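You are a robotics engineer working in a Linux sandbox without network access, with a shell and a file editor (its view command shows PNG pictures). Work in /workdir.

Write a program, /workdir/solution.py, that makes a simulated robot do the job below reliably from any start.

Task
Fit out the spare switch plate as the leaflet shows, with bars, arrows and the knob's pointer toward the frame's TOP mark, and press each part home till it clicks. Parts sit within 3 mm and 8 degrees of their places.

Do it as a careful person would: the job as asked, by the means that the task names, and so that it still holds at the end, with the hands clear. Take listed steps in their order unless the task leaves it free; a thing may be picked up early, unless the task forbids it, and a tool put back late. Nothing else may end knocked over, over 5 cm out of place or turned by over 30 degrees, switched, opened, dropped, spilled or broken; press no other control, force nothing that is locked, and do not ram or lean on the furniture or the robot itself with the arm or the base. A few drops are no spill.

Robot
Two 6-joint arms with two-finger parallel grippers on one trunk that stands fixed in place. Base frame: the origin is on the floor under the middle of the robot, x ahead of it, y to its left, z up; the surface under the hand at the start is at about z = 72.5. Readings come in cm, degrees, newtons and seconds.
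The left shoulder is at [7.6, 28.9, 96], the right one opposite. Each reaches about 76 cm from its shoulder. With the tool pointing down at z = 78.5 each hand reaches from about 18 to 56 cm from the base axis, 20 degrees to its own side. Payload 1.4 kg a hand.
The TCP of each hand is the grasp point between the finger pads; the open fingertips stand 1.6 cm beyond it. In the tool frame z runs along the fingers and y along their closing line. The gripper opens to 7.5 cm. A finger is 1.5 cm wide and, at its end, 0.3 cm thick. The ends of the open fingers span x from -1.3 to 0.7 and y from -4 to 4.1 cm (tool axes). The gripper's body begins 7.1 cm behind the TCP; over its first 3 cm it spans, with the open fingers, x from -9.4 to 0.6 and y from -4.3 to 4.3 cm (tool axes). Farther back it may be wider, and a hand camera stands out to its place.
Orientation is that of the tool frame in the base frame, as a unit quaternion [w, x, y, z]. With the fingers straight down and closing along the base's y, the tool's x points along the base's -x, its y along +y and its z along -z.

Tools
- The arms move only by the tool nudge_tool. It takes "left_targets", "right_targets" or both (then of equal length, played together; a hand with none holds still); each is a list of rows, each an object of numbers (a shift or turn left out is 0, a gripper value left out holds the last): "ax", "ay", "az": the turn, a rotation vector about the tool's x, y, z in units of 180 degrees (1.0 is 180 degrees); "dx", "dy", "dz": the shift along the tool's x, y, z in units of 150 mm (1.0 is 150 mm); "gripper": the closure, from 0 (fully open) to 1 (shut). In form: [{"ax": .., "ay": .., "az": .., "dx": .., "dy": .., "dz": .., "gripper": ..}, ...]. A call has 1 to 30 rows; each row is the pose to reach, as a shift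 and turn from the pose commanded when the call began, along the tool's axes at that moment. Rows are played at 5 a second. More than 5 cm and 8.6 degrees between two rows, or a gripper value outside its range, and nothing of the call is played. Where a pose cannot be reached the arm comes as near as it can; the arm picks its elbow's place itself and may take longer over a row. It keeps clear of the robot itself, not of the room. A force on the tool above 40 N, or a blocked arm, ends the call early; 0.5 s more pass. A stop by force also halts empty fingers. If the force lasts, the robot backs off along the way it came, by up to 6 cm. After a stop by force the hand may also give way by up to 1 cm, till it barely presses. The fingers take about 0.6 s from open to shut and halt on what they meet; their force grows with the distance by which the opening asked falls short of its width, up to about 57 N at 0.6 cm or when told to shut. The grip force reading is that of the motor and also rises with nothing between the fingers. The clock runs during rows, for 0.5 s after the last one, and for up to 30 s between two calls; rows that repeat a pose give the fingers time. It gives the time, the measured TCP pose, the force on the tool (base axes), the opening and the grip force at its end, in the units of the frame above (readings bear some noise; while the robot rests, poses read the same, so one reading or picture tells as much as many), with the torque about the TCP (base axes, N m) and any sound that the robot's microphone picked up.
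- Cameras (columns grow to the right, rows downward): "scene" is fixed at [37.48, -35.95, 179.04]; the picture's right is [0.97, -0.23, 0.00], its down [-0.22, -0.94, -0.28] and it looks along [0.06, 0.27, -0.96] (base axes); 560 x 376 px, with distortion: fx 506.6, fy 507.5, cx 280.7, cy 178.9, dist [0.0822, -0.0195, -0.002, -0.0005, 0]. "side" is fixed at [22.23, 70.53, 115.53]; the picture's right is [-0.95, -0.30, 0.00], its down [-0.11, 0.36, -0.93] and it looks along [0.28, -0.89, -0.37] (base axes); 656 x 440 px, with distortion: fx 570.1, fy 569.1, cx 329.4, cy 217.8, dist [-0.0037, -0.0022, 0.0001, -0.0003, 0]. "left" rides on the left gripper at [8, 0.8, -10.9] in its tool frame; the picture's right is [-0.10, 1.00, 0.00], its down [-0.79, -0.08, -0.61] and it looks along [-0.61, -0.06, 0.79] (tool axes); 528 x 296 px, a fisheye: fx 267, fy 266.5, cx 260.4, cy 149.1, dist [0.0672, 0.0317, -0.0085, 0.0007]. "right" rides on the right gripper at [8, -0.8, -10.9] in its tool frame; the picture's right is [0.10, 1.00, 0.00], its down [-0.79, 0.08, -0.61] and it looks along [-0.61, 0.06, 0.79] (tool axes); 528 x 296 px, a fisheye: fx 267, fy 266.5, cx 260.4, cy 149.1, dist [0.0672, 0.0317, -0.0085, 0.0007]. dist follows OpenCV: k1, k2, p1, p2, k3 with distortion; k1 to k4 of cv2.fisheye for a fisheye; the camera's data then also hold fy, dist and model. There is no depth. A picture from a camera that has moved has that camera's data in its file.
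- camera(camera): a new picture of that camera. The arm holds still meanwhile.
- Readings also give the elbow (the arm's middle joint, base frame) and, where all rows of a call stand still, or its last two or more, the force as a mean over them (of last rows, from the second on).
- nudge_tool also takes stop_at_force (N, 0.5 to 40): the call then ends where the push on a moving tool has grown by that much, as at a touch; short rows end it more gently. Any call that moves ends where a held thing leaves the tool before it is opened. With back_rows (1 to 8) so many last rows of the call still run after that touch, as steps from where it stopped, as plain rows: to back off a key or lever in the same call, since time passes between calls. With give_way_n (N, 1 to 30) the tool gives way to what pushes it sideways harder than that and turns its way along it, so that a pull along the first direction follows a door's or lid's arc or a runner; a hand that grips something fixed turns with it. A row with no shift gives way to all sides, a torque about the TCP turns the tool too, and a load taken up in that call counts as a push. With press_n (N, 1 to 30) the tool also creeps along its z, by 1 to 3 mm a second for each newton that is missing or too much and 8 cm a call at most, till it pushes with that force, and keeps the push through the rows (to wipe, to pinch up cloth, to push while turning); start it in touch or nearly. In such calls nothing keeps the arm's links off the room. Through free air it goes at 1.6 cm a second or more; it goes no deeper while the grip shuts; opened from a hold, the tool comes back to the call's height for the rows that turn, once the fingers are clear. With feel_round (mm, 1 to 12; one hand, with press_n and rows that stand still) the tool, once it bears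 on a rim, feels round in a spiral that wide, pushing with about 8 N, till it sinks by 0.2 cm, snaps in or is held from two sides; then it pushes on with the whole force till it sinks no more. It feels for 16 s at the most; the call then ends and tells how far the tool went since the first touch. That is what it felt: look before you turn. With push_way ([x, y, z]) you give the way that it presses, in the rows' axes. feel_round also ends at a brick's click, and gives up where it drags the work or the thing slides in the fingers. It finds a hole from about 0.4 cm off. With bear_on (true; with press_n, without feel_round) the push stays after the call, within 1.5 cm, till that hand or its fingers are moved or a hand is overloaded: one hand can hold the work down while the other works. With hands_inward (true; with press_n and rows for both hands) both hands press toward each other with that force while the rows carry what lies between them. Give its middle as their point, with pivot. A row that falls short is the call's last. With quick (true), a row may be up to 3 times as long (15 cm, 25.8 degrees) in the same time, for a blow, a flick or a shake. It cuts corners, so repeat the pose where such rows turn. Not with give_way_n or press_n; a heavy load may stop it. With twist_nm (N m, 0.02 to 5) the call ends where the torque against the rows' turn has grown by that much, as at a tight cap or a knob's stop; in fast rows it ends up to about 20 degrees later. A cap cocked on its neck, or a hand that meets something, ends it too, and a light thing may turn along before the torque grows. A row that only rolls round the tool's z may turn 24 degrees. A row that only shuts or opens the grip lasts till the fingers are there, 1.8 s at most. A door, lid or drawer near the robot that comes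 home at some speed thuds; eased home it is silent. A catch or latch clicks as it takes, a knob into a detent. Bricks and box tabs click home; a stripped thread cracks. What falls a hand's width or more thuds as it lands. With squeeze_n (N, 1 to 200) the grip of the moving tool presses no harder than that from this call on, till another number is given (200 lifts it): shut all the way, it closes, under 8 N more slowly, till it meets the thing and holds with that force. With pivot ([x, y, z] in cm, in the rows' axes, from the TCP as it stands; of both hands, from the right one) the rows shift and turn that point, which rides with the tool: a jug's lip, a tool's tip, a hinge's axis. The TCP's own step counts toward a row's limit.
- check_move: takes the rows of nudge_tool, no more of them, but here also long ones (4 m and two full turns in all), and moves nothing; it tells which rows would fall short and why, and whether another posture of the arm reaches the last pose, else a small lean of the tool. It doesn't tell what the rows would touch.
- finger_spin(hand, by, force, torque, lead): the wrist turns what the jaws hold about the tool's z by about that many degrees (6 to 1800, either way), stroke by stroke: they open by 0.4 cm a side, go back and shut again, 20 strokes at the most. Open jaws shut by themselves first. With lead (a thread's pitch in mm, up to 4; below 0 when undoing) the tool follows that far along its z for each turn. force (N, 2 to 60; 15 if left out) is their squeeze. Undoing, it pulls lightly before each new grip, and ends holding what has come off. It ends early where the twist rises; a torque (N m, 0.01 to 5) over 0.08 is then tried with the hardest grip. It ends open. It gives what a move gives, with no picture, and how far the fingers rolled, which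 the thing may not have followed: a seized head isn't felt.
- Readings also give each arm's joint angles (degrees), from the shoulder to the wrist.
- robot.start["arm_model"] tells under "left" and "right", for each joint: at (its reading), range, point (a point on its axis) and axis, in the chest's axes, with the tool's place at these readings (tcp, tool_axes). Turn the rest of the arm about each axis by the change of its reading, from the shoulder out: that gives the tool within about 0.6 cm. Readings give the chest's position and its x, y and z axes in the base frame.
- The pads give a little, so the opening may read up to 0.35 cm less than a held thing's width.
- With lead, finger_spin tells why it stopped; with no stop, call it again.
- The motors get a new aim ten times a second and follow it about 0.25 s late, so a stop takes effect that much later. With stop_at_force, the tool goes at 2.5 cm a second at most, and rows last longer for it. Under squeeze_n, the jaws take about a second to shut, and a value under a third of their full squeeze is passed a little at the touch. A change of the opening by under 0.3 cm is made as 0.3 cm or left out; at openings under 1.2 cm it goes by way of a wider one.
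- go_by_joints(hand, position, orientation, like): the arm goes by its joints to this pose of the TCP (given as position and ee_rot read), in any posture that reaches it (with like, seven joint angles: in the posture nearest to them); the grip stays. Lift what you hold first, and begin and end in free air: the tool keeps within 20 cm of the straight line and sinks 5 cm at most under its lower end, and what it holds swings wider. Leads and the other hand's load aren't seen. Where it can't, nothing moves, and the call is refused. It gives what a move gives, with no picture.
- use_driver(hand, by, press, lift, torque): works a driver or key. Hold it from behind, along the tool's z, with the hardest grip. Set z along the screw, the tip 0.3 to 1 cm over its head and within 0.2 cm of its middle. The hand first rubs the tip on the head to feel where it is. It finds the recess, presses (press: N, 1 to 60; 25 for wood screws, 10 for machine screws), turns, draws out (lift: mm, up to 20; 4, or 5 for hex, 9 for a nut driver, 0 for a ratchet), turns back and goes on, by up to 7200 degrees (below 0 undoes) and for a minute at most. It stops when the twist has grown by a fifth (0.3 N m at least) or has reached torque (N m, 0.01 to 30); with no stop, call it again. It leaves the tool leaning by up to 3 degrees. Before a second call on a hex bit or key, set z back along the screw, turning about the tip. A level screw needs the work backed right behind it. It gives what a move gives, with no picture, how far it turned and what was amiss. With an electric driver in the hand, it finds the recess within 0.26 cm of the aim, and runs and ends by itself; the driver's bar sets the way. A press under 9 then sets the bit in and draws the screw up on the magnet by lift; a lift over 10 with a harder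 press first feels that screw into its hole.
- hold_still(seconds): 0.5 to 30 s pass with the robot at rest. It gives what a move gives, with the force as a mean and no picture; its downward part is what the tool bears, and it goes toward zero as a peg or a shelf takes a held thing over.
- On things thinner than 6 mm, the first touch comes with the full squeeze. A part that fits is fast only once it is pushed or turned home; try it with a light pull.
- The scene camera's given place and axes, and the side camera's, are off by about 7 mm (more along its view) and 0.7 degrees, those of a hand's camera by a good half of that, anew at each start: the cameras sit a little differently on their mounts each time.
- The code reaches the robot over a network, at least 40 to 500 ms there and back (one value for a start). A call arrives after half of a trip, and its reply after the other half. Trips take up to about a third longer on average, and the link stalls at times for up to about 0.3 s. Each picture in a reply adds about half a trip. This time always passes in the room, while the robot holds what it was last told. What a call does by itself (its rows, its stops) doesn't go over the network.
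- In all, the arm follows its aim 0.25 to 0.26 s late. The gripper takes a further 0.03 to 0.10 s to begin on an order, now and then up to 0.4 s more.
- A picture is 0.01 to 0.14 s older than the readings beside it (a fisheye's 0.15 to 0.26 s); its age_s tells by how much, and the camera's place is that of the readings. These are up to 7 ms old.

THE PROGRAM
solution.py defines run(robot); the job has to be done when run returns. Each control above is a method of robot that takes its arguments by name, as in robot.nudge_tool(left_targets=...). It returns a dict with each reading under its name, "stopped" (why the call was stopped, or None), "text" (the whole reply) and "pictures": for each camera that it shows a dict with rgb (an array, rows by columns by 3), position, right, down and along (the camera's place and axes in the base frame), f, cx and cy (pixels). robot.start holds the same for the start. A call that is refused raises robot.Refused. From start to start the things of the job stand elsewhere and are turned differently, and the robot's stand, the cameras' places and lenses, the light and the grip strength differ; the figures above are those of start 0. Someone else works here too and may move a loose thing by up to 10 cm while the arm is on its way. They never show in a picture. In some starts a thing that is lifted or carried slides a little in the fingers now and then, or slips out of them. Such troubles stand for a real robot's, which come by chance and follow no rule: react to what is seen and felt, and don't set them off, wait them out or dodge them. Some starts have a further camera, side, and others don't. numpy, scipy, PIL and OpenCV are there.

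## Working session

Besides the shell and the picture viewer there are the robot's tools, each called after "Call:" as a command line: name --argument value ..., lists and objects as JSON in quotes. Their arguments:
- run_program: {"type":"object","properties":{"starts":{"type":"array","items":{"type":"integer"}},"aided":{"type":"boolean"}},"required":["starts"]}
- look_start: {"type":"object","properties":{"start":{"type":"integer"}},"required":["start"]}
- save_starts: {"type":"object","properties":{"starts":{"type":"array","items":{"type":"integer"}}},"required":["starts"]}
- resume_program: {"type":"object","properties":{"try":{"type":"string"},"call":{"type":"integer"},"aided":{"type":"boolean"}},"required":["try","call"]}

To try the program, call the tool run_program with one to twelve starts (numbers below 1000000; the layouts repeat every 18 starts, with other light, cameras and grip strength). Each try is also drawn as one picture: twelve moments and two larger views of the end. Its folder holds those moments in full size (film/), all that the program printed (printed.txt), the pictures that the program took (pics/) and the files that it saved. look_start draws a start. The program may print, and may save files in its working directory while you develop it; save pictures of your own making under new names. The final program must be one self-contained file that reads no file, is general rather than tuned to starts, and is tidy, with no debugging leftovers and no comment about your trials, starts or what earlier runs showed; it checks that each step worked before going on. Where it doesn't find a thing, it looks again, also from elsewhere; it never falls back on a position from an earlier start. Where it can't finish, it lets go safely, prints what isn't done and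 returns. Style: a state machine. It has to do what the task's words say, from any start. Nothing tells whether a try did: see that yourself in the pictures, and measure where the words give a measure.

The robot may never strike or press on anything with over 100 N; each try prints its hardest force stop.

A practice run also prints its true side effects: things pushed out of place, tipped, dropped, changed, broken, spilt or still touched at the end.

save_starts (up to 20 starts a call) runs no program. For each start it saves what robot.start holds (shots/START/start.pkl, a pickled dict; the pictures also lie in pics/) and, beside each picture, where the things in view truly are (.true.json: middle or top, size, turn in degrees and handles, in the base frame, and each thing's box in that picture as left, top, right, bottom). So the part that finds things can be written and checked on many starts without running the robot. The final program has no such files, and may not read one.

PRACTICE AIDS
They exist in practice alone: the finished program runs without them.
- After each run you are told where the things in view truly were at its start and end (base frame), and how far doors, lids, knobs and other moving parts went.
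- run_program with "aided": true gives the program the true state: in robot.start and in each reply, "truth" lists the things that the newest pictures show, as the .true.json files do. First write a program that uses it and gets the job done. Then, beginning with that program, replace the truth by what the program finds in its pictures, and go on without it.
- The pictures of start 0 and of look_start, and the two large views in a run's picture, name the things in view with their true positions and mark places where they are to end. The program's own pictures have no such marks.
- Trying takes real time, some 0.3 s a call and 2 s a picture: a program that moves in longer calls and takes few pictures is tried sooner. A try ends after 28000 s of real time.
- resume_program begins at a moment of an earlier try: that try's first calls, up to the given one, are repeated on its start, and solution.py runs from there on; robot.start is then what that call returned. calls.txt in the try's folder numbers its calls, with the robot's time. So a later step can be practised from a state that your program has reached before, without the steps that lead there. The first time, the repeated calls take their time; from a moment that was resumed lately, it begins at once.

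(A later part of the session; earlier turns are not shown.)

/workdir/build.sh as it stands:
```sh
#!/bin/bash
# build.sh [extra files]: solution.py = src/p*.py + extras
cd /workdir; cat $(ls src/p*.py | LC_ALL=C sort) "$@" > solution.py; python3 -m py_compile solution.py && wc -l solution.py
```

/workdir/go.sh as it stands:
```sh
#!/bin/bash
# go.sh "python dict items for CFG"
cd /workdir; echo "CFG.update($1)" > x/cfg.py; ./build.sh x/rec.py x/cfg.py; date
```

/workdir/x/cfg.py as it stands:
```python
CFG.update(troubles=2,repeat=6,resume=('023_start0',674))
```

```bash
cd /workdir && cat src/p6* src/p5.py
```

```text
# ---------------------------------------------------------------- what stands where

DOWN = turn('y', 180)
PARKED = [np.array([58.0, 0, 103, 74, 0, 0]), np.array([90.0, 0, 103, 74, 0, 0])]
SEATED = sigmas(0.04, 0.04, 0.04, 0.3, 0.3, 0.4)
STEADY, IN_GRIP, SLIPPED = (0.08, 0.08, 0.08, 1, 1, 1), (0.2, 0.1, 0.2, 1.2, 1.2, 1.2), (0.5, 0.15, 0.5, 2, 10, 2)
LOOSE = sigmas(0.15, 0.15, 0.4, 3, 3, 3)
PRESS = (5, 11, 16, 20, 24, 27, 30, 33)
Held = collections.namedtuple('Held', 'arm name T width')


def clear_of_stand(T):
    """Whether the gripper keeps away from the shelf that the robot stands on."""
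    corners = xf(T, HAND.corners)
    return ((corners[..., 0] > 18) | (corners[..., 2] > 97)).all(-1)


def share_found(bodies):
    """The share of the bodies' edges that a fit has found; a few edges count for little."""
    return sum(body.match * body.points for body in bodies) / (sum(body.points for body in bodies) + 5)


class Bench:
    """The robot's two arms, and the poses of the things as its cameras last showed them."""

    def __init__(self, robot):
        self.robot, self.rig = robot, Rig()
        self.arms = {hand: Arm(robot, self.rig, hand) for hand in SHOULDERS}
        self.things, self.seated, self.table_colours = {}, [], {}
        self.held, self.scene_error = None, np.eye(4)

    def relief(self, *but):
        return Relief([(SHAPES[name], T) for name, T in self.things.items() if name not in but])

    def middle(self, name):
        return xf(self.things[name], SHAPES[name].centre)

    # moving through free air

    def route(self, arm, q):
        """Dense postures to a posture: up, over the things by the joints, and down."""
        poses, relief = self.rig.tool(arm.hand, np.linspace(arm.aim, q, 80)), self.relief()
        gap = np.minimum(relief.tool_gap(poses, 7.5, 1.5), relief.tool_gap(poses, 2.5, 1.5))
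        if self.held and self.held.arm is arm:
            gap = np.minimum(gap, relief.gap(xf(poses @ self.held.T, thinned(SHAPES[self.held.name].edge, 0.5)), 1.5))
        steps = np.arange(len(poses))
        lift = np.max(1.3 - gap - 0.1 * np.maximum(np.abs(steps - steps[:, None]) - 8, 0), axis=1, initial=0)
        over = pose(p=lift[:, None] * UP) @ poses
        return np.vstack([arm.straight(poses[0], over[0]), self.rig.joints(arm.hand, over), arm.straight(over[-1], poses[-1])])

    def go(self, arm, q, opening=None):
        path = paced(arm.hand, self.route(arm, q), 2.2 if self.held else 3.0, 7.5)
        arm.play(np.vstack([path, q, q]), opening)

    def park(self, arm, k=0):
        q = PARKED[k] * [np.sign(SHOULDERS[arm.hand][1]), 1, 1, 1, 1, 1]
        if np.abs(q - arm.aim).max() > 5:
            self.go(arm, q)

    def travel(self, arm, q, opening=None):
        """Takes an arm to a posture, after the other arm has made way."""
        for other in self.arms.values():
            if other is not arm and other.aim[0] * np.sign(SHOULDERS[other.hand][1]) < 45:
                self.park(other)
        self.go(arm, q, opening)

    def viewpoint(self, point, arms, distance=19.0, heading=None, steepness=60):
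        """The arm and the posture from which a hand camera has the best view of a point."""
        yaw, pitch, offset, away = np.array(list(itertools.product(range(-135, 136, 15), range(-30, 51, 10), (0, 8),
                                                                   distance + np.arange(0, 40, 3)))).T
        options, relief = [], self.relief()
        for arm in arms:
            tools = turn('z', yaw) @ turn('y', -pitch) @ DOWN
            cameras = tools @ self.rig.errors(arm.hand)[2]
            sight = (cameras @ turn('x', offset))[:, :3, 2]
            tools[:, :3, 3] = point - sight * away[:, None] - cameras[:, :3, 3]
            q = self.rig.joints(arm.hand, tools)
            cost = away + 0.15 * np.abs(np.degrees(np.arcsin(-sight[:, 2])) - steepness) + 0.01 * np.abs(q - arm.aim).sum(1)
            if heading is not None:
                cost += 0.2 * np.abs(yaw - heading)
            good = np.flatnonzero((leeway(q) > 6) & clear_of_stand(tools) & (tools[:, 2, 3] > TABLE + 6.5))
            good = good[relief.tool_gap(tools[good], 7.5, 1.5) > 2]
            options += [(cost[k], arm, q[k]) for k in good]
        if not options:
            raise Trouble('no hand camera can see the place')
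        return min(options, key=lambda option: option[0])[1:]

    def fingertips(self, name):
        """The arm, the tool's pose and its point of touch that are best for pressing a part into its seat."""
        fit, seat = FITS[name], seat_of(name, self.things)
        yaw, pitch = np.array([(yaw, pitch) for yaw in range(0, 360, 10) if min(yaw % 180, -yaw % 180) <= fit.skew
                               for pitch in (-32, -24, -16, -8, 8, 16, 24, 32, 40)]).T
        touches = np.c_[np.where(pitch > 0, 0.65, -0.55), 0 * pitch, np.full(len(pitch), TIP)]
        tools = seat @ shift(z=fit.face) @ turn('z', yaw) @ turn('y', -pitch) @ DOWN @ pose(p=-touches)
        relief = Relief([(SHAPES[other], T) for other, T in {**self.things, name: seat}.items()])
        gaps, options = relief.tool_gap(shift(z=0.5) @ tools, fit.opening, 0.4), []
        for arm, k in itertools.product(self.arms.values(), np.flatnonzero((gaps > 0.2) & clear_of_stand(tools))):
            q = self.rig.joints(arm.hand, tools[k])
            aim = pushing(arm.hand, q, touches[k], -30 * UP)
            slack = leeway(np.array([q, aim, self.rig.joints(arm.hand, shift(z=4) @ tools[k])])).min()
            cost = (pitch[k] / 25) ** 2 + np.abs(aim - q)[3:].sum() / 15 + max(16 - slack, 0) ** 2 / 40 + 5 * max(0.45 - gaps[k], 0)
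            options += [(cost + 0.01 * np.abs(q - arm.aim).sum(), arm, tools[k], touches[k])] * int(slack > 3)
        if not options:
            raise Trouble('no hand can press there')
        return min(options, key=lambda option: option[0])[1:]

    # looking

    def picture(self, camera):
        return View(self.robot.camera(camera=camera)['pictures'][camera])

    def sort_colours(self, camera, view):
        if camera not in self.table_colours:
            self.table_colours[camera] = view.table_colour()
        view.sort_colours(self.table_colours[camera])

    def scene_view(self):
        view = self.picture('scene')
        view.T = view.T @ self.scene_error
        for hand, arm in self.arms.items():
            for shape, T in gripper(arm.tool, 7.5) + list(zip(LINKS, links(hand, arm.q))):
                view.hidden |= view.outline(shape, T, 8)
        self.sort_colours('scene', view)
        return view

    def level_scene(self, view):
        """Corrects the scene camera's pose by the things that lie flat in its picture."""
        given = view.T
        bodies = {name: Body(SHAPES[name], T, ON_TABLE) for name, T in self.things.items()}
        fit(view, list(bodies.values()), sigmas(0.5, 0.5, 1.0, 0.5, 0.5, 0.5), (2.5, 2, 1.5, 1.5))
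        self.scene_error = self.scene_error @ inv(given) @ view.T
        self.things.update({name: body.T for name, body in bodies.items()})

    def recheck(self, view):
        """Forgets the loose things that the scene camera plainly shows to be gone."""
        for name in set(self.things) - {'frame', *self.seated}:
            shape, T = SHAPES[name], self.things[name]
            if view.shows(view.pixels(xf(T, shape.corners)), 8).all():
                find = best_turn(view, Body(shape, T, ON_TABLE), backdrop(view, self.things, name)[0])
                LOG.append(('recheck', name, round(float(find.merit), 2), round(float(apart(T, find.body.T)[0]), 2)))
                if find.merit < STILL_THERE or apart(T, find.body.T)[0] > 1:
                    del self.things[name]

    def hand_view(self, arm):
        """A picture of a hand camera, at the pose that the rig expects, with the gripper masked."""
        view = self.picture(arm.hand)
        self.rig.move_on(arm.hand, arm.q)
        view.T, _, view.prior = self.rig.expect(functools.partial(self.rig.camera, arm.hand, arm.q))
        for shape, T in fingers(arm.tool, arm.opening):
            view.hidden |= view.outline(shape, T, 3)
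        view.hidden[int(0.79 * view.size[1]):] = 1
        self.sort_colours(arm.hand, view)
        return view

    def anchors(self, but=None):
        """The frame and what sits in it."""
        return [Body(SHAPES[name], self.things[name], None if name == 'frame' else SEATED)
                for name in ['frame'] + self.seated if name != but]

    def refine(self, arm, view, bodies, guess):
        """Fits the hand camera and the bodies together; the rig learns from it if their edges were found."""
        information = fit(view, bodies, view.prior, (3, 2, 1.5), guess)
        good = share_found(bodies) > 0.5
        if good:
            self.rig.learn(functools.partial(self.rig.camera, arm.hand, arm.q), view.T, information)
        return good

    def bearing(self, view, anchors, others=()):
        """The share of the anchors' edges that can be found in a hand camera's picture, and the camera's pose for that."""
        expected, guess, tries = view.T, None, []
        while len(tries) < 4:
            fit(view, anchors + list(others), view.prior, (4, 3, 2, 1.5), guess)
            tries.append((share_found(anchors), view.T))
            view.T = expected
            if tries[-1][0] > 0.78:
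                break
            guess = inv(seek(view, anchors, list(others), expected, view.prior / 1.5)) @ expected
        LOG.append(('bearing', [round(float(t[0]), 2) for t in tries], sum(b.points for b in anchors)))
        return max(tries, key=lambda entry: entry[0])

    def measure_mount(self, arm):
        """Finds how the hand camera sits on the tool, from the outline of the fingers."""
        def model(x):
            return self.rig.errors(arm.hand, x)[2]

        for opening, reaches in ((7.5, (14, 10, 6, 4, 3, 2, 2)), (2.0, (7, 5, 3, 2, 2)), (4.5, (5, 3, 2, 2))):
            arm.grip(opening)
            view = self.picture(arm.hand)
            view.T, _, prior = self.rig.expect(model)
            body = Body(FingerOutline(arm.opening), np.eye(4))
            information = fit(view, [body], prior, reaches)
            if body.match > 0.5:
                self.rig.learn(model, view.T, information)

    def sight_frame(self, arm, heading, steepness):
        """Looks at the frame, to learn the arm's errors. Tells whether it was seen."""
        frame = self.things['frame']
        self.travel(*self.viewpoint(frame[:3, 3] + FRAME_TOP * UP, [arm], 22.0, heading, steepness), 7.5)
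        view = self.hand_view(arm)
        match, camera = self.bearing(view, self.anchors())
        return match > 0.68 and self.refine(arm, view, self.anchors(), camera)

    def observe(self, arm, name, afresh):
        """Measures a loose thing, where it is taken to be, with a hand camera. Tells whether it is there.

        Afresh, it may also lie on another side or prove to be one of the things that look like it.
        """
        view, body, middle = self.hand_view(arm), Body(SHAPES[name], self.things[name], ON_TABLE), self.middle(name)
        others, odds = backdrop(view, self.things, name)
        options = [(name, best_fit(view, body, others, odds, sigmas(0.5, 0.5, 0.003, 0.02, 0.02, 18 / body.shape.radius)))]
        if afresh:
            group = next(group for group in SEARCH_ORDER if name in group)
            options += [(other, identify(view, other, middle[:2], self.things, others, odds, True))
                        for other in group if other not in self.seated]
        found, find = max(options, key=lambda option: option[1].merit)
        LOG.append(('observe', name, [(o[0], round(float(o[1].merit), 2)) for o in options]))
        del self.things[name]
        if find.merit > STILL_THERE:
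            self.measure_around(arm, view, found, find)
        return name in self.things

    def measure_around(self, arm, view, name, find):
        """Fits a found thing together with those round it that are where they should be."""
        expected, view.T = view.T, find.camera
        bodies = {other: Body(SHAPES[other], T, ON_TABLE) for other, T in self.things.items()
                  if other != name and np.linalg.norm(self.middle(other) - xf(find.body.T, find.body.shape.centre)) < 9 + SHAPES[other].radius}
        fit(view, [Body(find.body.shape, find.body.T, measured=False), *bodies.values()], None, (6, 4, 2.5, 1.5))
        for other, body in bodies.items():
            body.measured = body.match > 0.7 and body.points > 30
        LOG.append(('around', [(o, round(float(b.match), 2), b.points) for o, b in bodies.items()]))
        bodies[name], view.T = find.body, expected
        self.refine(arm, view, list(bodies.values()), find.camera)
        LOG.append(('camera', werr(expected, view.T)))
        correction = self.rig.camera(arm.hand, arm.q) @ inv(view.T)
        self.things.update({other: correction @ body.T for other, body in bodies.items()
                            if body.measured and other not in ['frame', *self.seated]})

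    def held_body(self, spread):
        """The held thing as a body that a fit may move. A picture tells little of how far away a small one is."""
        arm, name, T, _ = self.held
        prior = sigmas(*np.multiply(spread, (1, 1, 0.2 if name in CAPS else 1, 1, 1, 1)))
        return Body(SHAPES[name], arm.tool @ T, prior, arm.tool @ shift(z=1) @ turn('y', -33), held=True)

    def measure_held(self):
        """Measures how the held thing sits in the fingers. Gives how far it has moved there, or None if it is not seen."""
        arm, name, before, _ = self.held
        view, shape = self.hand_view(arm), SHAPES[name]
        finds = [best_fit(view, body, [], view.odds, body.prior) for body in map(self.held_body, (IN_GRIP, SLIPPED))]
        find = finds[int(finds[1].merit > finds[0].merit + 0.12)]
        LOG.append(('held', [round(float(t[0]), 2) for t in finds], between(arm.tool, find.body.T @ inv(before)) * [1, 1, 1, 57.3, 57.3, 57.3], arm.opening))
        if find.merit < STILL_THERE and find.body.match < OUTLINED:
            return None
        self.held = self.held._replace(T=inv(arm.tool) @ find.body.T)
        return np.linalg.norm(xf(self.held.T, shape.corners) - xf(before, shape.corners), axis=1).mean()

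    def watch(self, arm):
        """Measures the held thing and the frame against each other. Tells whether both were seen."""
        view, anchors, shape = self.hand_view(arm), self.anchors(), SHAPES[self.held.name]
        match, camera = self.bearing(view, anchors, [Body(shape, arm.tool @ self.held.T, held=True, measured=False)])
        body = self.held_body(STEADY)
        good = match > 0.55 and self.refine(arm, view, [body] + anchors, camera)
        if good:
            self.held = self.held._replace(T=self.rig.errors(arm.hand)[2] @ inv(view.T) @ body.T)
        LOG.append(('watch', good, round(float(body.match), 2), body.points, [(round(float(b.match), 2), b.points) for b in anchors if b.points]))
        return good and body.match > OUTLINED

    def inspect(self, arm, name):
        """Measures a part that has been let go in its place, against the frame. Tells whether it is there."""
        view, anchors, shape = self.hand_view(arm), self.anchors(name), SHAPES[name]
        expected, (match, view.T) = view.T, self.bearing(view, anchors, [Body(shape, self.things[name], measured=False)])
        find = best_fit(view, Body(shape, self.things[name], LOOSE), anchors, view.odds, LOOSE)
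        view.T = expected
        there = match > 0.55 and self.refine(arm, view, [find.body] + anchors, find.camera)
        there &= find.merit > STILL_THERE or find.body.match > 0.6
        LOG.append(('inspect', name, round(float(find.merit), 2), round(float(find.body.match), 2), find.body.points, off_seat(name, self.things, find.body.T) * [1, 1, 1, 57.3, 57.3, 57.3]))
        if there:
            self.things[name] = find.body.T
        return there


# ---------------------------------------------------------------- the arms

class Rig:
    """Kalman filter on the errors of the robot, in a world that is tied to the frame.

    The robot's stand has a shift and a turn. Each arm has joint offsets, a shift of its shoulder, a twist of its
    camera, and further joint offsets that hold only near one posture.
    """
    JOINTS, SHOULDER, MOUNT, LOCAL = np.arange(6), np.arange(6, 9), np.arange(9, 15), np.arange(15, 21)
    LOCAL_SPREAD = np.array([0.1, 0.15, 0.2, 0.25, 0.3, 0.3])
    FIRST = {'left': 3, 'right': 24}

    def __init__(self):
        arm = np.r_[0.7, 1.2, 1.5, 2.5, 2.0, 2.5, 0.7, 0.5, 0.35, 0.25, 0.25, 0.45, [0.008] * 3, self.LOCAL_SPREAD]
        self.x, self.P = np.zeros(45), np.diag(np.r_[1.8, 1.8, 0.5, arm, arm] ** 2)
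        self.postures = {}

    def errors(self, hand, x=None):
        """Pose of the arm's base, offsets of its joints, and the camera's pose on the tool."""
        x = self.x if x is None else x
        own = x[self.FIRST[hand]:]
        base = shift(x[0], x[1]) @ turn('z', x[2]) @ pose(p=own[self.SHOULDER])
        return base, own[self.JOINTS] + own[self.LOCAL], MOUNTS[hand] @ twist(own[self.MOUNT])

    def tool(self, hand, q, x=None):
        base, offsets, _ = self.errors(hand, x)
        return base @ forward(hand, q + offsets)

    def camera(self, hand, q, x=None):
        return self.tool(hand, q, x) @ self.errors(hand, x)[2]

    def joints(self, hand, T):
        """The joint angles to ask for, to bring the tool truly to these poses."""
        base, offsets, _ = self.errors(hand)
        return joints(hand, inv(base) @ T) - offsets

    def move_on(self, hand, q):
        """Forgets as much of the local offsets as the posture has changed."""
        kept = 0.9 * np.exp(-np.linalg.norm(q - self.postures.get(hand, q)) / 30)
        self.postures[hand], local = q, self.FIRST[hand] + self.LOCAL
        self.x[local] *= kept
        self.P[local] *= kept
        self.P[:, local] *= kept
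        self.P[local, local] += (1 - kept ** 2) * self.LOCAL_SPREAD ** 2

    def expect(self, model):
        """The pose that a model of the errors gives, its Jacobian and its information."""
        T = model(self.x)
        J = np.array([between(T, model(self.x + step)) for step in 1e-4 * np.eye(len(self.x))]).T / 1e-4
        return T, J, np.linalg.inv(J @ self.P @ J.T + 1e-10 * np.eye(6))

    def learn(self, model, T, information):
        """Takes in a pose that was fitted under the model's own prior, and what the picture told of it."""
        _, J, prior = self.expect(model)
        gain = self.P @ J.T @ prior
        for _ in range(3):
            self.x = self.x + gain @ between(model(self.x), T)
        information = information @ np.linalg.inv(np.eye(6) + np.linalg.inv(sigmas(*[0.04] * 3, *[0.12] * 3)) @ information)
        self.P = self.P - gain @ (np.linalg.inv(prior) - np.linalg.inv(prior + information)) @ gain.T


class Trouble(Exception):
    """A step did not work."""


def paced(hand, path, length, angle):
    """As few of a dense path's postures as keep each row within a length and an angle."""
    path = within_limits(path)
    poses = forward(hand, path)
    steps = inv(poses[:-1]) @ poses[1:]
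    costs = np.maximum(np.linalg.norm(steps[:, :3, 3], axis=1) / length,
                       np.degrees(np.linalg.norm(rotvec(steps[:, :3, :3]), axis=1)) / angle)
    spent = np.r_[0, np.cumsum(costs + 1e-9)]
    marks = np.linspace(0, spent[-1], int(spent[-1]) + 2)[1:]
    return np.stack([np.interp(marks, spent, joint) for joint in path.T], 1)


class Arm:
    """One arm. Poses that it takes and gives are true ones, as far as the rig knows."""
    SHAKE = np.outer(np.repeat([0.6, -0.48, 0.36, -0.26, 0.17, -0.09, 0], 2), [0.7, 1, -1, 1, 1, 1])

    def __init__(self, robot, rig, hand):
        self.robot, self.rig, self.hand, self.clicks = robot, rig, hand, 0
        self.note(robot.start)
        self.aim = self.q

    def note(self, reply):
        w, x, y, z = reply[self.hand + '_ee_rot']
        self.q = joints(self.hand, pose(Rotation.from_quat([x, y, z, w]).as_matrix(), reply[self.hand + '_position']))
        self.opening, self.reply = reply[self.hand + '_gripper_width'], reply
        self.clicks += any(sound in str(reply.get('heard')) for sound in ('snap', 'click'))

    @property
    def tool(self):
        return self.rig.tool(self.hand, self.q)

    @property
    def aimed(self):
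        return self.rig.tool(self.hand, self.aim)

    def play(self, path, opening=None, lag=3.0):
        """Plays postures as rows. If the arm is stopped or lags too far, it aims at where it has got to."""
        for first in range(0, len(path), 30):
            part = within_limits(np.array(path[first:first + 30]))
            start = forward(self.hand, self.aim)
            rows = [dict(zip(('dx', 'dy', 'dz', 'ax', 'ay', 'az'), (between(start, T) / np.repeat([15, np.pi], 3)).tolist()))
                    for T in forward(self.hand, part)]
            if opening is not None:
                rows = [dict(row, gripper=float(np.clip(1 - opening / 7.5, 0, 1))) for row in rows]
            self.note(self.robot.nudge_tool(**{self.hand + '_targets': rows}))
            self.aim = part[-1]
            if self.reply['stopped'] or apart(self.aimed, self.tool)[0] > lag:
                self.aim = self.q
                raise Trouble(self.reply['stopped'] or f'the {self.hand} arm fell short')

    def straight(self, A, B):
        """Dense postures along the straight way between two poses."""
        return self.rig.joints(self.hand, A @ twist(np.linspace(0, 1, 25)[:, None] * between(A, B)))

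    def line(self, *poses, step=2.0, shake=0.0):
        """Goes straight from pose to pose. A fading shake at the end frees the joints from their friction."""
        legs = [paced(self.hand, self.straight(A, B), step, 5) for A, B in zip((self.aimed,) + poses, poses)]
        self.play(np.vstack(legs + [legs[-1][-1] + shake * self.SHAKE] * bool(shake)))

    def settle(self, T, within=0.3):
        """Goes the short way to a pose in free air, and takes the place where it comes to rest for its aim."""
        for _ in range(4):
            self.line(T, step=1.2, shake=0.9)
            self.aim = self.q
            miss = apart(T, self.tool)[0]
            LOG.append(('settle', (T - self.tool)[:3, 3]))
            if not within < miss < 1:
                break

    def relax(self):
        """Takes back whatever the arm presses with."""
        self.play(paced(self.hand, np.linspace(self.aim, self.q, 25), 2.5, 6))

    def press(self, point, forces):
        """Presses straight down with a point of the tool, harder and harder till it clicks. Tells whether it did."""
        clicks = self.clicks
        with contextlib.suppress(Trouble):
            for force in forces:
                aim = pushing(self.hand, self.q, point, -force * UP)
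                self.play(paced(self.hand, np.linspace(self.aim, aim, 25), 1.2, 4), lag=np.inf)
                LOG.append(('press', force, xf(self.tool, point), self.reply[self.hand + '_contact_force'], self.clicks - clicks))
                if self.clicks > clicks:
                    break
        self.relax()
        return self.clicks > clicks

    def grip(self, opening):
        self.play([self.aim] * 4, opening)
```

```bash
cd /workdir && cat src/p5b.py src/p1b.py
```

```text
# ---------------------------------------------------------------- grips and plans

def thinned(points, cell):
    return points[np.unique((points / cell).round(), axis=0, return_index=True)[1]]


class Relief:
    """The heights of the things on the table, on a fine grid."""
    CORNER, CELL, SIZE = np.array([10.0, -70.0]), 0.1, np.array([760, 1400])
    TIPS = np.vstack([FINGER.corners, thinned(FINGER.edge[FINGER.edge[:, 2] > -2.5], 0.7), thinned(FINGER.edge[FINGER.edge[:, 2] < -2.5], 2)])
    BULK = np.vstack([HAND.corners, thinned(np.vstack([HAND.edge, HAND.spots]), 2.5)])
    BULK = BULK[BULK[:, 2] > -15]

    def __init__(self, bodies):
        self.heights, self.maps = np.full(self.SIZE, TABLE, np.float32), {}
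        for corners in sorted((xf(T, corners) for shape, T in bodies for corners, _ in shape.solids), key=lambda c: c[:, 2].max()):
            cells = ((corners[:, :2] - self.CORNER) / self.CELL).round().astype(np.int32)
            cv2.fillConvexPoly(self.heights, cv2.convexHull(cells[:, ::-1].copy()), corners[:, 2].max())

    def under(self, points, margin):
        """The greatest height within a margin round each point."""
        if margin not in self.maps:
            self.maps[margin] = cv2.dilate(self.heights, np.ones((2 * round(margin / self.CELL) + 1,) * 2, np.uint8))
        i, j = np.moveaxis(np.clip((points[..., :2] - self.CORNER) / self.CELL + 0.5, 0, self.SIZE - 1).astype(int), -1, 0)
        return self.maps[margin][i, j]

    def gap(self, points, margin):
        return (points[..., 2] - self.under(points, margin)).min(-1)

    def tool_gap(self, tools, openings, margin):
        """How far the gripper could sink from each of these poses."""
        gaps = [self.gap(xf(tools, self.BULK), margin + 1.0)]
        for s in (1, -1):
            finger = tools.copy()
            finger[:, :3, 3] += tools[:, :3, 1] * np.reshape(openings, (-1, 1)) * s / 2
            gaps.append(self.gap(xf(finger, self.TIPS * (1, s, 1)), margin))
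        return np.min(gaps, axis=0)

    def free_spots(self, count=3):
        """Places near the robot with room round them, the best first."""
        room = cv2.distanceTransform((self.heights < TABLE + 0.2).astype(np.uint8), cv2.DIST_L2, 3) * self.CELL
        spots = np.mgrid[29:47:1.0, -36:37:1.0].reshape(2, -1).T
        worth = np.minimum(room[tuple(((spots - self.CORNER) / self.CELL).astype(int).T)], 9)
        worth -= 0.1 * np.abs(spots[:, 1]) + 0.15 * np.abs(spots[:, 0] - 35)
        chosen = []
        for _ in range(count):
            chosen.append(spots[worth.argmax()])
            worth[np.linalg.norm(spots - chosen[-1], axis=1) < 12] = -np.inf
        return np.c_[chosen, np.full(count, TABLE)]


Handle = collections.namedtuple('Handle', 'closing width points bites cost')
Pick = collections.namedtuple('Pick', 'hand tool grip width')
X, Y, Z = np.eye(3)
RIM = (BODY + FACE) / 2
ROLLS = np.arange(-180, 180, 7.5)
SIDES = (1, -1)


def round_handles(width, z, bites, cost):
    return [Handle(turn('z', angle)[:3, 0], width, [(0, 0, z)], bites, cost) for angle in range(0, 180, 15)]


def rail_handle(side, lean):
    """A pinch of the cover's long rail so shallow that the inner finger stays above the modules."""
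    closing = np.array([0, side * np.cos(np.radians(lean)), -np.sin(np.radians(lean))])
    width = closing @ (0, side * 2.12, -0.6)
    return Handle(closing, width, [(x, side * 2.33, 0.6) + closing * width / 2 for x in (-1.2, 0, 1.2)], (0.35,), 0.02 * abs(lean - 12))


def across(z, bite, cost, offsets=(0,)):
    return Handle(Z, z, [(x, y, z / 2) for x in (-0.25, 0.25) for y in offsets], (bite,), cost)


NARROW = [Handle(Y, 4.47, [(x, 0, RIM) for x in (-0.35, 0, 0.35)], (0.5, 0.9), 0), Handle(X, 2.16, [(0, 0, RIM)], (0.8,), 0.3),
          Handle(Y, 3.76, [(0, 0, 0.7)], (0.7,), 0.5), Handle(Y, 3.76, [(x, 0, 0.4) for x in (-0.4, 0.4)], (0.3,), 2.5)]
WIDE = [Handle(Y, 4.47, [(x, 0, RIM) for x in (-1, 0, 1)], (0.8,), 0), Handle(X, 4.41, [(0, y, RIM) for y in (-1, 0, 1)], (0.8,), 0.1),
        Handle(Y, 3.76, [(0, 0, 0.7)], (0.7,), 0.5), Handle(X, 4.02, [(0, 0, 0.7)], (0.7,), 0.5)]
HANDLES = {
    'socket': WIDE, 'regulator': WIDE,
    'switch': NARROW + [across(BOSS, 0.6, 0.5), across(BOSS, 0.3, 2.5, (-1.2, 1.2))],
    'blank': NARROW + [across(FACE, 0.6, 0.5), across(FACE, 0.3, 2.5, (-1.2, 1.2))],
    'cover': [rail_handle(side, lean) for side in (1, -1) for lean in (0, 8, 16, 24, 32)],
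    'rocker': [Handle(Y, 4.4, [(0, 0, 0.5)], (0.15, 0.3), 0), Handle(X, 2.1, [(0, y, 0.5) for y in (-1.3, 0, 1.3)], (0.15, 0.3), 0.5)],
    'guard': [Handle(Y, 0.52, [(0, 0, 1.55)], (0.2, 0.4), 0)] + round_handles(4.0, 0.8, (0.45,), 1.0),
    'knob': round_handles(2.36, 0.9, (0.45,), 0) + round_handles(2.36, 1.15, (0.25,), 2) + [across(1.48, 0.7, 0.5)],
}


class Grips:
    """Ways to hold a thing: tool poses in its axes, with widths and costs. Along a row they roll about the closing line."""

    def __init__(self, poses, widths, costs):
        self.poses = np.array(poses)
        self.widths, self.costs = [np.broadcast_to(np.reshape(values, (len(poses), -1)), self.poses.shape[:2]) for values in (widths, costs)]


@functools.lru_cache(None)
def grips_of(name):
    shape, rows = SHAPES[name], []
    for closing, width, points, bites, cost in HANDLES[kind(name)]:
        for point, bite, sign in itertools.product(points, bites, (1, -1)):
            poses = pose(align(Y, sign * closing), point) @ turn('y', ROLLS) @ shift(-0.05, 0, bite - TIP)
            skin = np.vstack([Relief.BULK] + [(Relief.TIPS + (0, width / 2 + 0.1, 0)) * (1, s, 1) for s in (1, -1)])
            clear = shape.depth(xf(poses, skin).reshape(-1, 3)).reshape(len(poses), -1).min(1) > 0
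            off_centre = np.linalg.norm(np.subtract(point, np.mean(points, axis=0)))
            rows.append((poses, width, np.where(clear, cost + 0.2 * off_centre + 0.5 * (max(bites) - bite), np.inf)))
    return Grips(*zip(*rows))


def leaning(costs):
    """Costs of setting down, where a thing may be let go at a slant from which it falls onto its foot."""
    return np.min([np.roll(costs, k, axis=-1) + 0.3 * k * k for k in range(-2, 3)], axis=0)


class Plan:
    """The cheapest way of a part to its seat, by way of set-downs on the table where it needs them."""
    MOVE, PLAY = 3.0, 1.3

    def __init__(self, rig, name, things):
        self.rig, self.name, self.shape, self.grips = rig, name, SHAPES[name], grips_of(name)
        self.around = Relief([(SHAPES[other], T) for other, T in things.items() if other != name])
        self.seat = seat_of(name, things)
        rests = (self.shape.rests[:, None] @ self.shape.twins).reshape(-1, 4, 4)
        rests = rests[np.sort(np.unique(rests[:, 2].round(2) + 0.0, axis=0, return_index=True)[1])][:1 if name == 'cover' else None]
        yaws = turn('z', np.arange(0, 360, 30))
        stops = (pose(p=self.around.free_spots())[:, None, None] @ yaws[:, None] @ rests).reshape(-1, 4, 4)
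        self.stops = stops[self.around.gap(xf(stops, self.shape.edge), 1.0) > -0.1]
        seating = self.MOVE + self.seating(self.grips).min((1, 2))
        self.onward = seating
        efforts = self.efforts(self.stops, self.grips, self.around)
        setting = leaning(efforts)
        for _ in range(3):
            self.to_go = (efforts + self.grips.costs + self.onward[:, None]).min((0, 2, 3))
            self.onward = np.minimum(seating, self.MOVE + (setting + self.to_go[:, None, None]).min(1, initial=np.inf))
        self.everything = Relief([(SHAPES[other], T) for other, T in things.items()])

    def efforts(self, places, grips, relief, play=PLAY, margin=0.3, least=0.12):
        """For each hand, place of the part and grip: what it costs to be there, infinite where the hand cannot."""
        tools = places[:, None, None] @ grips.poses
        costs = np.full((len(SHOULDERS),) + tools.shape[:3], np.inf)
        index = np.argwhere((tools[..., 2, 2] < -0.55) & np.isfinite(grips.costs))
        tools, widths = tools[tuple(index.T)], grips.widths[tuple(index.T[1:])]
        slack = np.array([leeway(self.rig.joints(hand, tools)) for hand in SHOULDERS])
        keep = (slack.max(0) > 3) & clear_of_stand(tools)
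        index, tools, slack = index[keep], tools[keep], slack[:, keep]
        gap = relief.tool_gap(tools, np.minimum(widths[keep] + play, 7.5), margin)
        tilt, pitch = np.degrees(np.arccos(np.minimum(-tools[:, 2, 2], 1))), np.degrees(np.arcsin(-tools[:, 2, 0]))
        cost = (tilt / 35) ** 2 + (np.maximum(pitch, 0) / 40) ** 2 + 3 * np.maximum(0.45 - gap, 0) + np.maximum(14 - slack, 0) ** 2 / 60
        costs[(slice(None), *index.T)] = np.where((slack > 3) & (gap > least), cost, np.inf)
        return costs

    def seating(self, grips, least=0.02):
        """The costs of seating the part, for each hand, side that it comes from, turn that leaves it alike, and grip."""
        fit, twins = FITS[self.name], self.shape.twins
        deepest = self.efforts(self.seat @ shift(z=fit.low) @ twins, grips, self.around, 0.4, 0, least)
        costs = np.stack([deepest + self.efforts(self.seat @ shift(z=-1.5 if self.name in CAPS else -1.0) @ way_in(self.name, side)[0] @ twins, grips, self.around, 0, 0, least)
                          for side in SIDES], 1)
        if self.name == 'cover':
            gripped = (twins[:, None, None] @ grips.poses @ shift(z=TIP))[..., 1, 3]
            costs = np.where(np.multiply.outer(SIDES, gripped) < 0, costs, np.inf)
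        return costs

    def first_grip(self, T, shunned=()):
        """The best Pick of the part where it lies, or None. It may meet the part askew, for the fingers turn it as they shut."""
        swivels = np.outer([0, 1, -1, 2, -2], [0, 0, 0, 0, 0, 0.2])
        stretches = RANDOM.normal(size=(300, 6)) * [0.15, 0.15, 0.15, 0.05, 0.05, 0.25]
        pivot = shift(*xf(T, self.shape.centre))
        for twists in (swivels, stretches):
            places = pivot @ twist(twists) @ inv(pivot) @ T
            costs = self.efforts(places, self.grips, self.everything) + self.grips.costs + self.onward[:, None]
            costs += np.linalg.norm(twists * [4, 4, 4, 20, 20, 10], axis=1)[:, None, None] * max(1, self.shape.radius / 5)
            for pick in shunned:
                alike = ((places[:, None, None] @ self.grips.poses) * pick.tool)[..., :3, :3].sum((-1, -2)) > 2.9
                costs[list(SHOULDERS).index(pick.hand)] += 2.5 * alike
            h, k, m, a = np.unravel_index(costs.argmin(), costs.shape)
            if np.isfinite(costs.min()):
                return Pick(list(SHOULDERS)[h], places[k] @ self.grips.poses[m, a], self.grips.poses[m, a], self.grips.widths[m, a])

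    def drag(self, T):
        """The hand whose shut fingertips can draw the part to where it is best taken, their first pose, and the shift; or None."""
        outline, middle = xf(T, thinned(self.shape.edge, 0.5)), xf(T, self.shape.centre)
        shifts = np.array([turn('z', angle)[:3, 0] * length for angle in range(0, 360, 10) for length in (4, 8, 13, 18, 24)])
        steps = np.linspace(0.2, 1, 9)[:, None, None] * shifts
        free = (self.around.gap(outline + steps[:, :, None], 0.4) > -0.1).all(0) & (middle[0] + shifts[:, 0] < max(middle[0] + 0.1, 60))
        if not free.any():
            return None
        shifts, steps = shifts[free], steps[:, free]
        taking = [self.efforts(pose(p=shifts) @ about(middle, rot(angle * UP)) @ T, self.grips, self.around) for angle in (0, 0.5, 1)]
        taking = np.minimum((taking + self.grips.costs + self.onward[:, None]).min((1, 3, 4)), 30).mean(0)
        yaw, tilt, pitch = np.mgrid[-180:180:15, -60:61:10, -20:41:10].reshape(3, -1)
        tools = shift(*middle[:2], outline[:, 2].max()) @ turn('z', yaw) @ turn('x', tilt) @ turn('y', -pitch) @ DOWN @ shift(z=-TIP)
        options = []
        for hand in SHOULDERS:
            ease = np.minimum(leeway(self.rig.joints(hand, tools)), 14) + 14 * -tools[:, 2, 2]
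            ease[self.everything.tool_gap(tools, 0, 0.3) < -0.45] = 0
            for tool in tools[[k for k in np.argsort(-ease)[:25] if ease[k] > 12]]:
                poses = pose(p=steps) @ tool
                slack = leeway(self.rig.joints(hand, np.concatenate([poses, 0 * poses[:1] + tool]))).min(0)
                clear = (self.around.tool_gap(poses.reshape(-1, 4, 4), 0, 0.6).reshape(steps.shape[:2]) > 0.3).all(0)
                costs = taking + 0.15 * np.linalg.norm(shifts, axis=1) + np.maximum(12 - slack, 0) ** 2 / 30 + 3 * tool[2, 2]
                options += [(costs[k], hand, tool, shifts[k]) for k in np.flatnonzero(clear & (slack > 4))]
        return min(options, key=lambda option: option[0])[1:] if options else None

    def destination(self, hand, grip, width, may_seat=True):
        """The poses that take the part in this grip into its seat; or else its one pose on the table; or none."""
        h, rolls = list(SHOULDERS).index(hand), np.arange(-2, 3)
        fit = FITS[self.name]
        seating = self.seating(Grips([[grip]], width, 0), fit.low - fit.caught)[h, :, :, 0, 0]
        if may_seat and np.isfinite(seating.min()):
            side, twin = np.unravel_index(seating.argmin(), seating.shape)
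            return self.seat @ way_in(self.name, SIDES[side]) @ self.shape.twins[twin]
        rolled = grip @ shift(z=TIP - 0.6) @ turn('y', 7.5 * rolls) @ shift(z=0.6 - TIP)
        costs = self.efforts(self.stops, Grips([rolled], width, 0), self.around, least=-0.4)[h, :, 0]
        costs += 0.3 * rolls ** 2 + np.minimum(self.to_go, 50)[:, None]
        if np.isfinite(costs.min(initial=np.inf)):
            k, a = np.unravel_index(costs.argmin(), costs.shape)
            T = self.stops[k] @ rolled[a] @ inv(grip)
            return [shift(z=TABLE - xf(T, self.shape.corners)[:, 2].min()) @ T]
        return []


# ---------------------------------------------------------------- the things of the job

BAY = 2.25
FRAME_TOP = 3.95
BODY = 2.4
FACE = 3.17
BOSS = 3.57
SEAT = FRAME_TOP - BODY
COLOURS = ('blue', 'yellow', 'red')
HALVES, QUARTERS = (0, 180), (0, 90, 180, 270)
HOLES = [(0.0, 1.15, 0.33), (-0.94, -1.0, 0.25), (0.94, -1.0, 0.25)]


def module(bays, body, face):
    return [(box(bays * BAY - 0.48, 3.76, 0, BODY), body), (box(bays * BAY - 0.09, 4.47, BODY, FACE), face)]


def switch(colour):
    return Shape(module(1, 'grey', colour) + [(box(1.22, 3.52, FACE, BOSS), colour)], turns=HALVES, usual=(1, 0, 0))


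def rocker(colour):
    return Shape([(box(2.1, 4.4, 0, 0.75), 'black')], [(box(1.74, 1.03, 0.75, 0.753, y=1.38), colour)], turns=HALVES)


def raised(solids, z):
    return [(corners + z * UP, material) for corners, material in solids]


COVER = [(rail, 'black') for rail in ring((24.5, 8.9), (18.26, 4.66), 0, 0.6)]
REST = [(box(13.2, 9.2, 0, 0.38), 'wood')] + [(box(1.2, 9.15, 0.38, 2.8, x=x), 'wood') for x in (-6, 6)]
BOARD = [(box(15, 6.4, 0, 0.9), 'wood')] + [(box(1.05, 3.3, 0.9, 2.1, x=x), 'wood') for x in (-5.2, 0, 5.2)]
SHAPES = {
    'frame': Shape([(wall, 'grey') for wall in ring((20.4, 7.95), (17.68, 3.9), 0, FRAME_TOP)]
                   + [(box(0.32, 3.9, 0, FRAME_TOP, x=k * BAY), 'grey') for k in (-2, -1, 1, 2, 3)]
                   + [(box(17.68, 3.9, 0, 0.4), 'grey')], [(arrow(1.37, 2.7, 3.66, FRAME_TOP, x=-1.49), 'red')], 0.25, HALVES),
    'rest': Shape(REST, [], 0.3, HALVES),
    'full rest': Shape(REST + raised(COVER, 2.8), [], 0.3, HALVES),
    'board': Shape(BOARD, [], 0.3, HALVES),
    'full board': Shape(BOARD + [(box(2.1, 4.4, 1.68, 2.43, x=x), 'black') for x in (-5.2, 0, 5.2)], [], 0.3, HALVES),
    'cover': Shape(COVER, [], 0.25, HALVES),
    'socket': Shape(module(2, 'grey', 'black'), [(disc(r, FACE, FACE + 0.003, x, y, 12), 'hole') for x, y, r in HOLES],
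                    turns=QUARTERS),
    'regulator': Shape(module(2, 'grey', 'black'), [(disc(0.3, FACE, 4.05, sides=12), 'grey'),
                                                    (arrow(0.72, 2.04, 1.38, FACE), 'white')], turns=QUARTERS),
    'blank': Shape(module(1, 'black', 'black'), turns=HALVES, usual=(1, 0, 0)),
    'knob': Shape([(disc(1.18, 0, 1.48, sides=32), 'black')], [(box(0.3, 1.08, 1.48, 1.483, y=0.6), 'white')]),
    'guard': Shape([(disc(2.0, 0.65, 0.92, sides=40), 'white'), (box(2.1, 0.52, 0.92, 2.0), 'white')]
                   + [(disc(r - 0.03, 0, 0.65, x, y, 8), 'white') for x, y, r in HOLES], [(arrow(0.78, 0.88, 1.72, 0.92), 'red')]),
    **{colour + ' switch': switch(colour) for colour in COLOURS},
    **{colour + ' rocker': rocker(colour) for colour in COLOURS},
}

# How a part goes in. Heights above its place: where it meets the rim, where it is caught, and how low the fingers should take it.
# Its slant (degrees) and offset along x and y at the rim: it dips in with one corner, and then slides till that corner bears.
# A part that goes over its seat has negative slants. Last, the height of the face that the fingertips press, how far they
# are apart, and by how many degrees the line between them may leave the part's y.
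Fit = collections.namedtuple('Fit', 'rim caught low slants offsets face opening skew')
FITS = {
    'socket': Fit(BODY, 1.7, 0.9, (4.5, 4.5), (0.3, 0.3), FACE, 0, 90),
    'regulator': Fit(BODY, 1.7, 0.9, (4.5, 4.5), (0.3, 0.3), FACE, 2.0, 90),
    **{colour + ' switch': Fit(BODY, 1.75, 1.2, (7, 4.5), (0.13, 0.3), BOSS, 0, 90) for colour in COLOURS},
    'blank': Fit(BODY, 1.75, 1.2, (7, 4.5), (0.2, 0.3), FACE, 0, 90),
    'cover': Fit(1.0, 1.1, 0.6, (-1.5, -6), (0.25, 0.35), 0.6, 6.6, 20),
    **{colour + ' rocker': Fit(BOSS - FACE, 0.28, 0.12, (-9, -4.5), (x, 0.45), 0.75, 0, 90)
       for colour, x in zip(COLOURS, (-0.35, -0.35, 0.35))},
    'guard': Fit(0.65, 0.4, 0.1, (0, 6), (0, 0.42), 0.92, 1.8, 20),
    'knob': Fit(0.88, 0.5, 0.1, (0, -4), (0, 0.42), 1.48, 0, 90),
}

# The leaflet's order, and each part's place on the frame.
LEAFLET = {
    'socket': shift(-3 * BAY, 0, SEAT),
    'regulator': shift(0, 0, SEAT),
    'blue switch': shift(-1.5 * BAY, 0, SEAT),
    'yellow switch': shift(1.5 * BAY, 0, SEAT),
    'red switch': shift(2.5 * BAY, 0, SEAT),
    'blank': shift(3.5 * BAY, 0, SEAT),
    'cover': shift(z=FRAME_TOP),
    'blue rocker': shift(-1.5 * BAY, 0, SEAT + FACE),
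    'yellow rocker': shift(1.5 * BAY, 0, SEAT + FACE),
    'red rocker': shift(2.5 * BAY, 0, SEAT + FACE),
    'guard': shift(-3 * BAY, 0, SEAT + FACE - 0.65),
    'knob': shift(0, 0, SEAT + FACE),
}
CAPS = [name for name in LEAFLET if FITS[name].rim < 1]


def kind(name):
    return name.split()[-1]


def seat_of(name, things):
    return things['frame'] @ LEAFLET[name]


def off_seat(name, things, T):
    """Shift and rotation vector by which a part at this pose is off its seat."""
    return min((between(seat, T) for seat in seat_of(name, things) @ SHAPES[name].twins), key=lambda off: np.abs(off[3:]).sum())


def way_in(name, side):
    """A part's poses, from its seat's: above the rim, on it, slid along it, and in. It comes from one side along y.

    A round fit has no corner to bear on, so the part goes in zigzags; they are wide because friction holds the soft arm back.
    The cover stays slanted, since a finger is in its window; it drops over the modules as it is let go.
    """
    rim, _, low, slants, offsets = FITS[name][:5]
    along, across = np.sign(offsets) * (1, side), turn('x', slants[1] * side)
    slant, start = turn('y', -slants[0] * along[0]) @ across, along * np.abs(offsets)
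    if offsets[0]:
        slide, hold = (1.6, 0.7) if name in CAPS else (0.9, 0.3)
        slides = [-slide * along]
    else:
        slides, hold = [(1.6 * (-1) ** k, y) for k, y in enumerate(np.linspace(start[1], -start[1], 14))], 0
    return np.array([shift(*start, rim + 1.6) @ slant, *[shift(*place, rim - 0.6) @ slant for place in [start, *slides]],
                     shift(*-hold * along, low - 0.8) @ (across if name == 'cover' else np.eye(4))])
```

```bash
cd /workdir && ./go.sh "troubles=8,repeat=9"
```

```text
1916 solution.py
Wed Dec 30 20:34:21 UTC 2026
```

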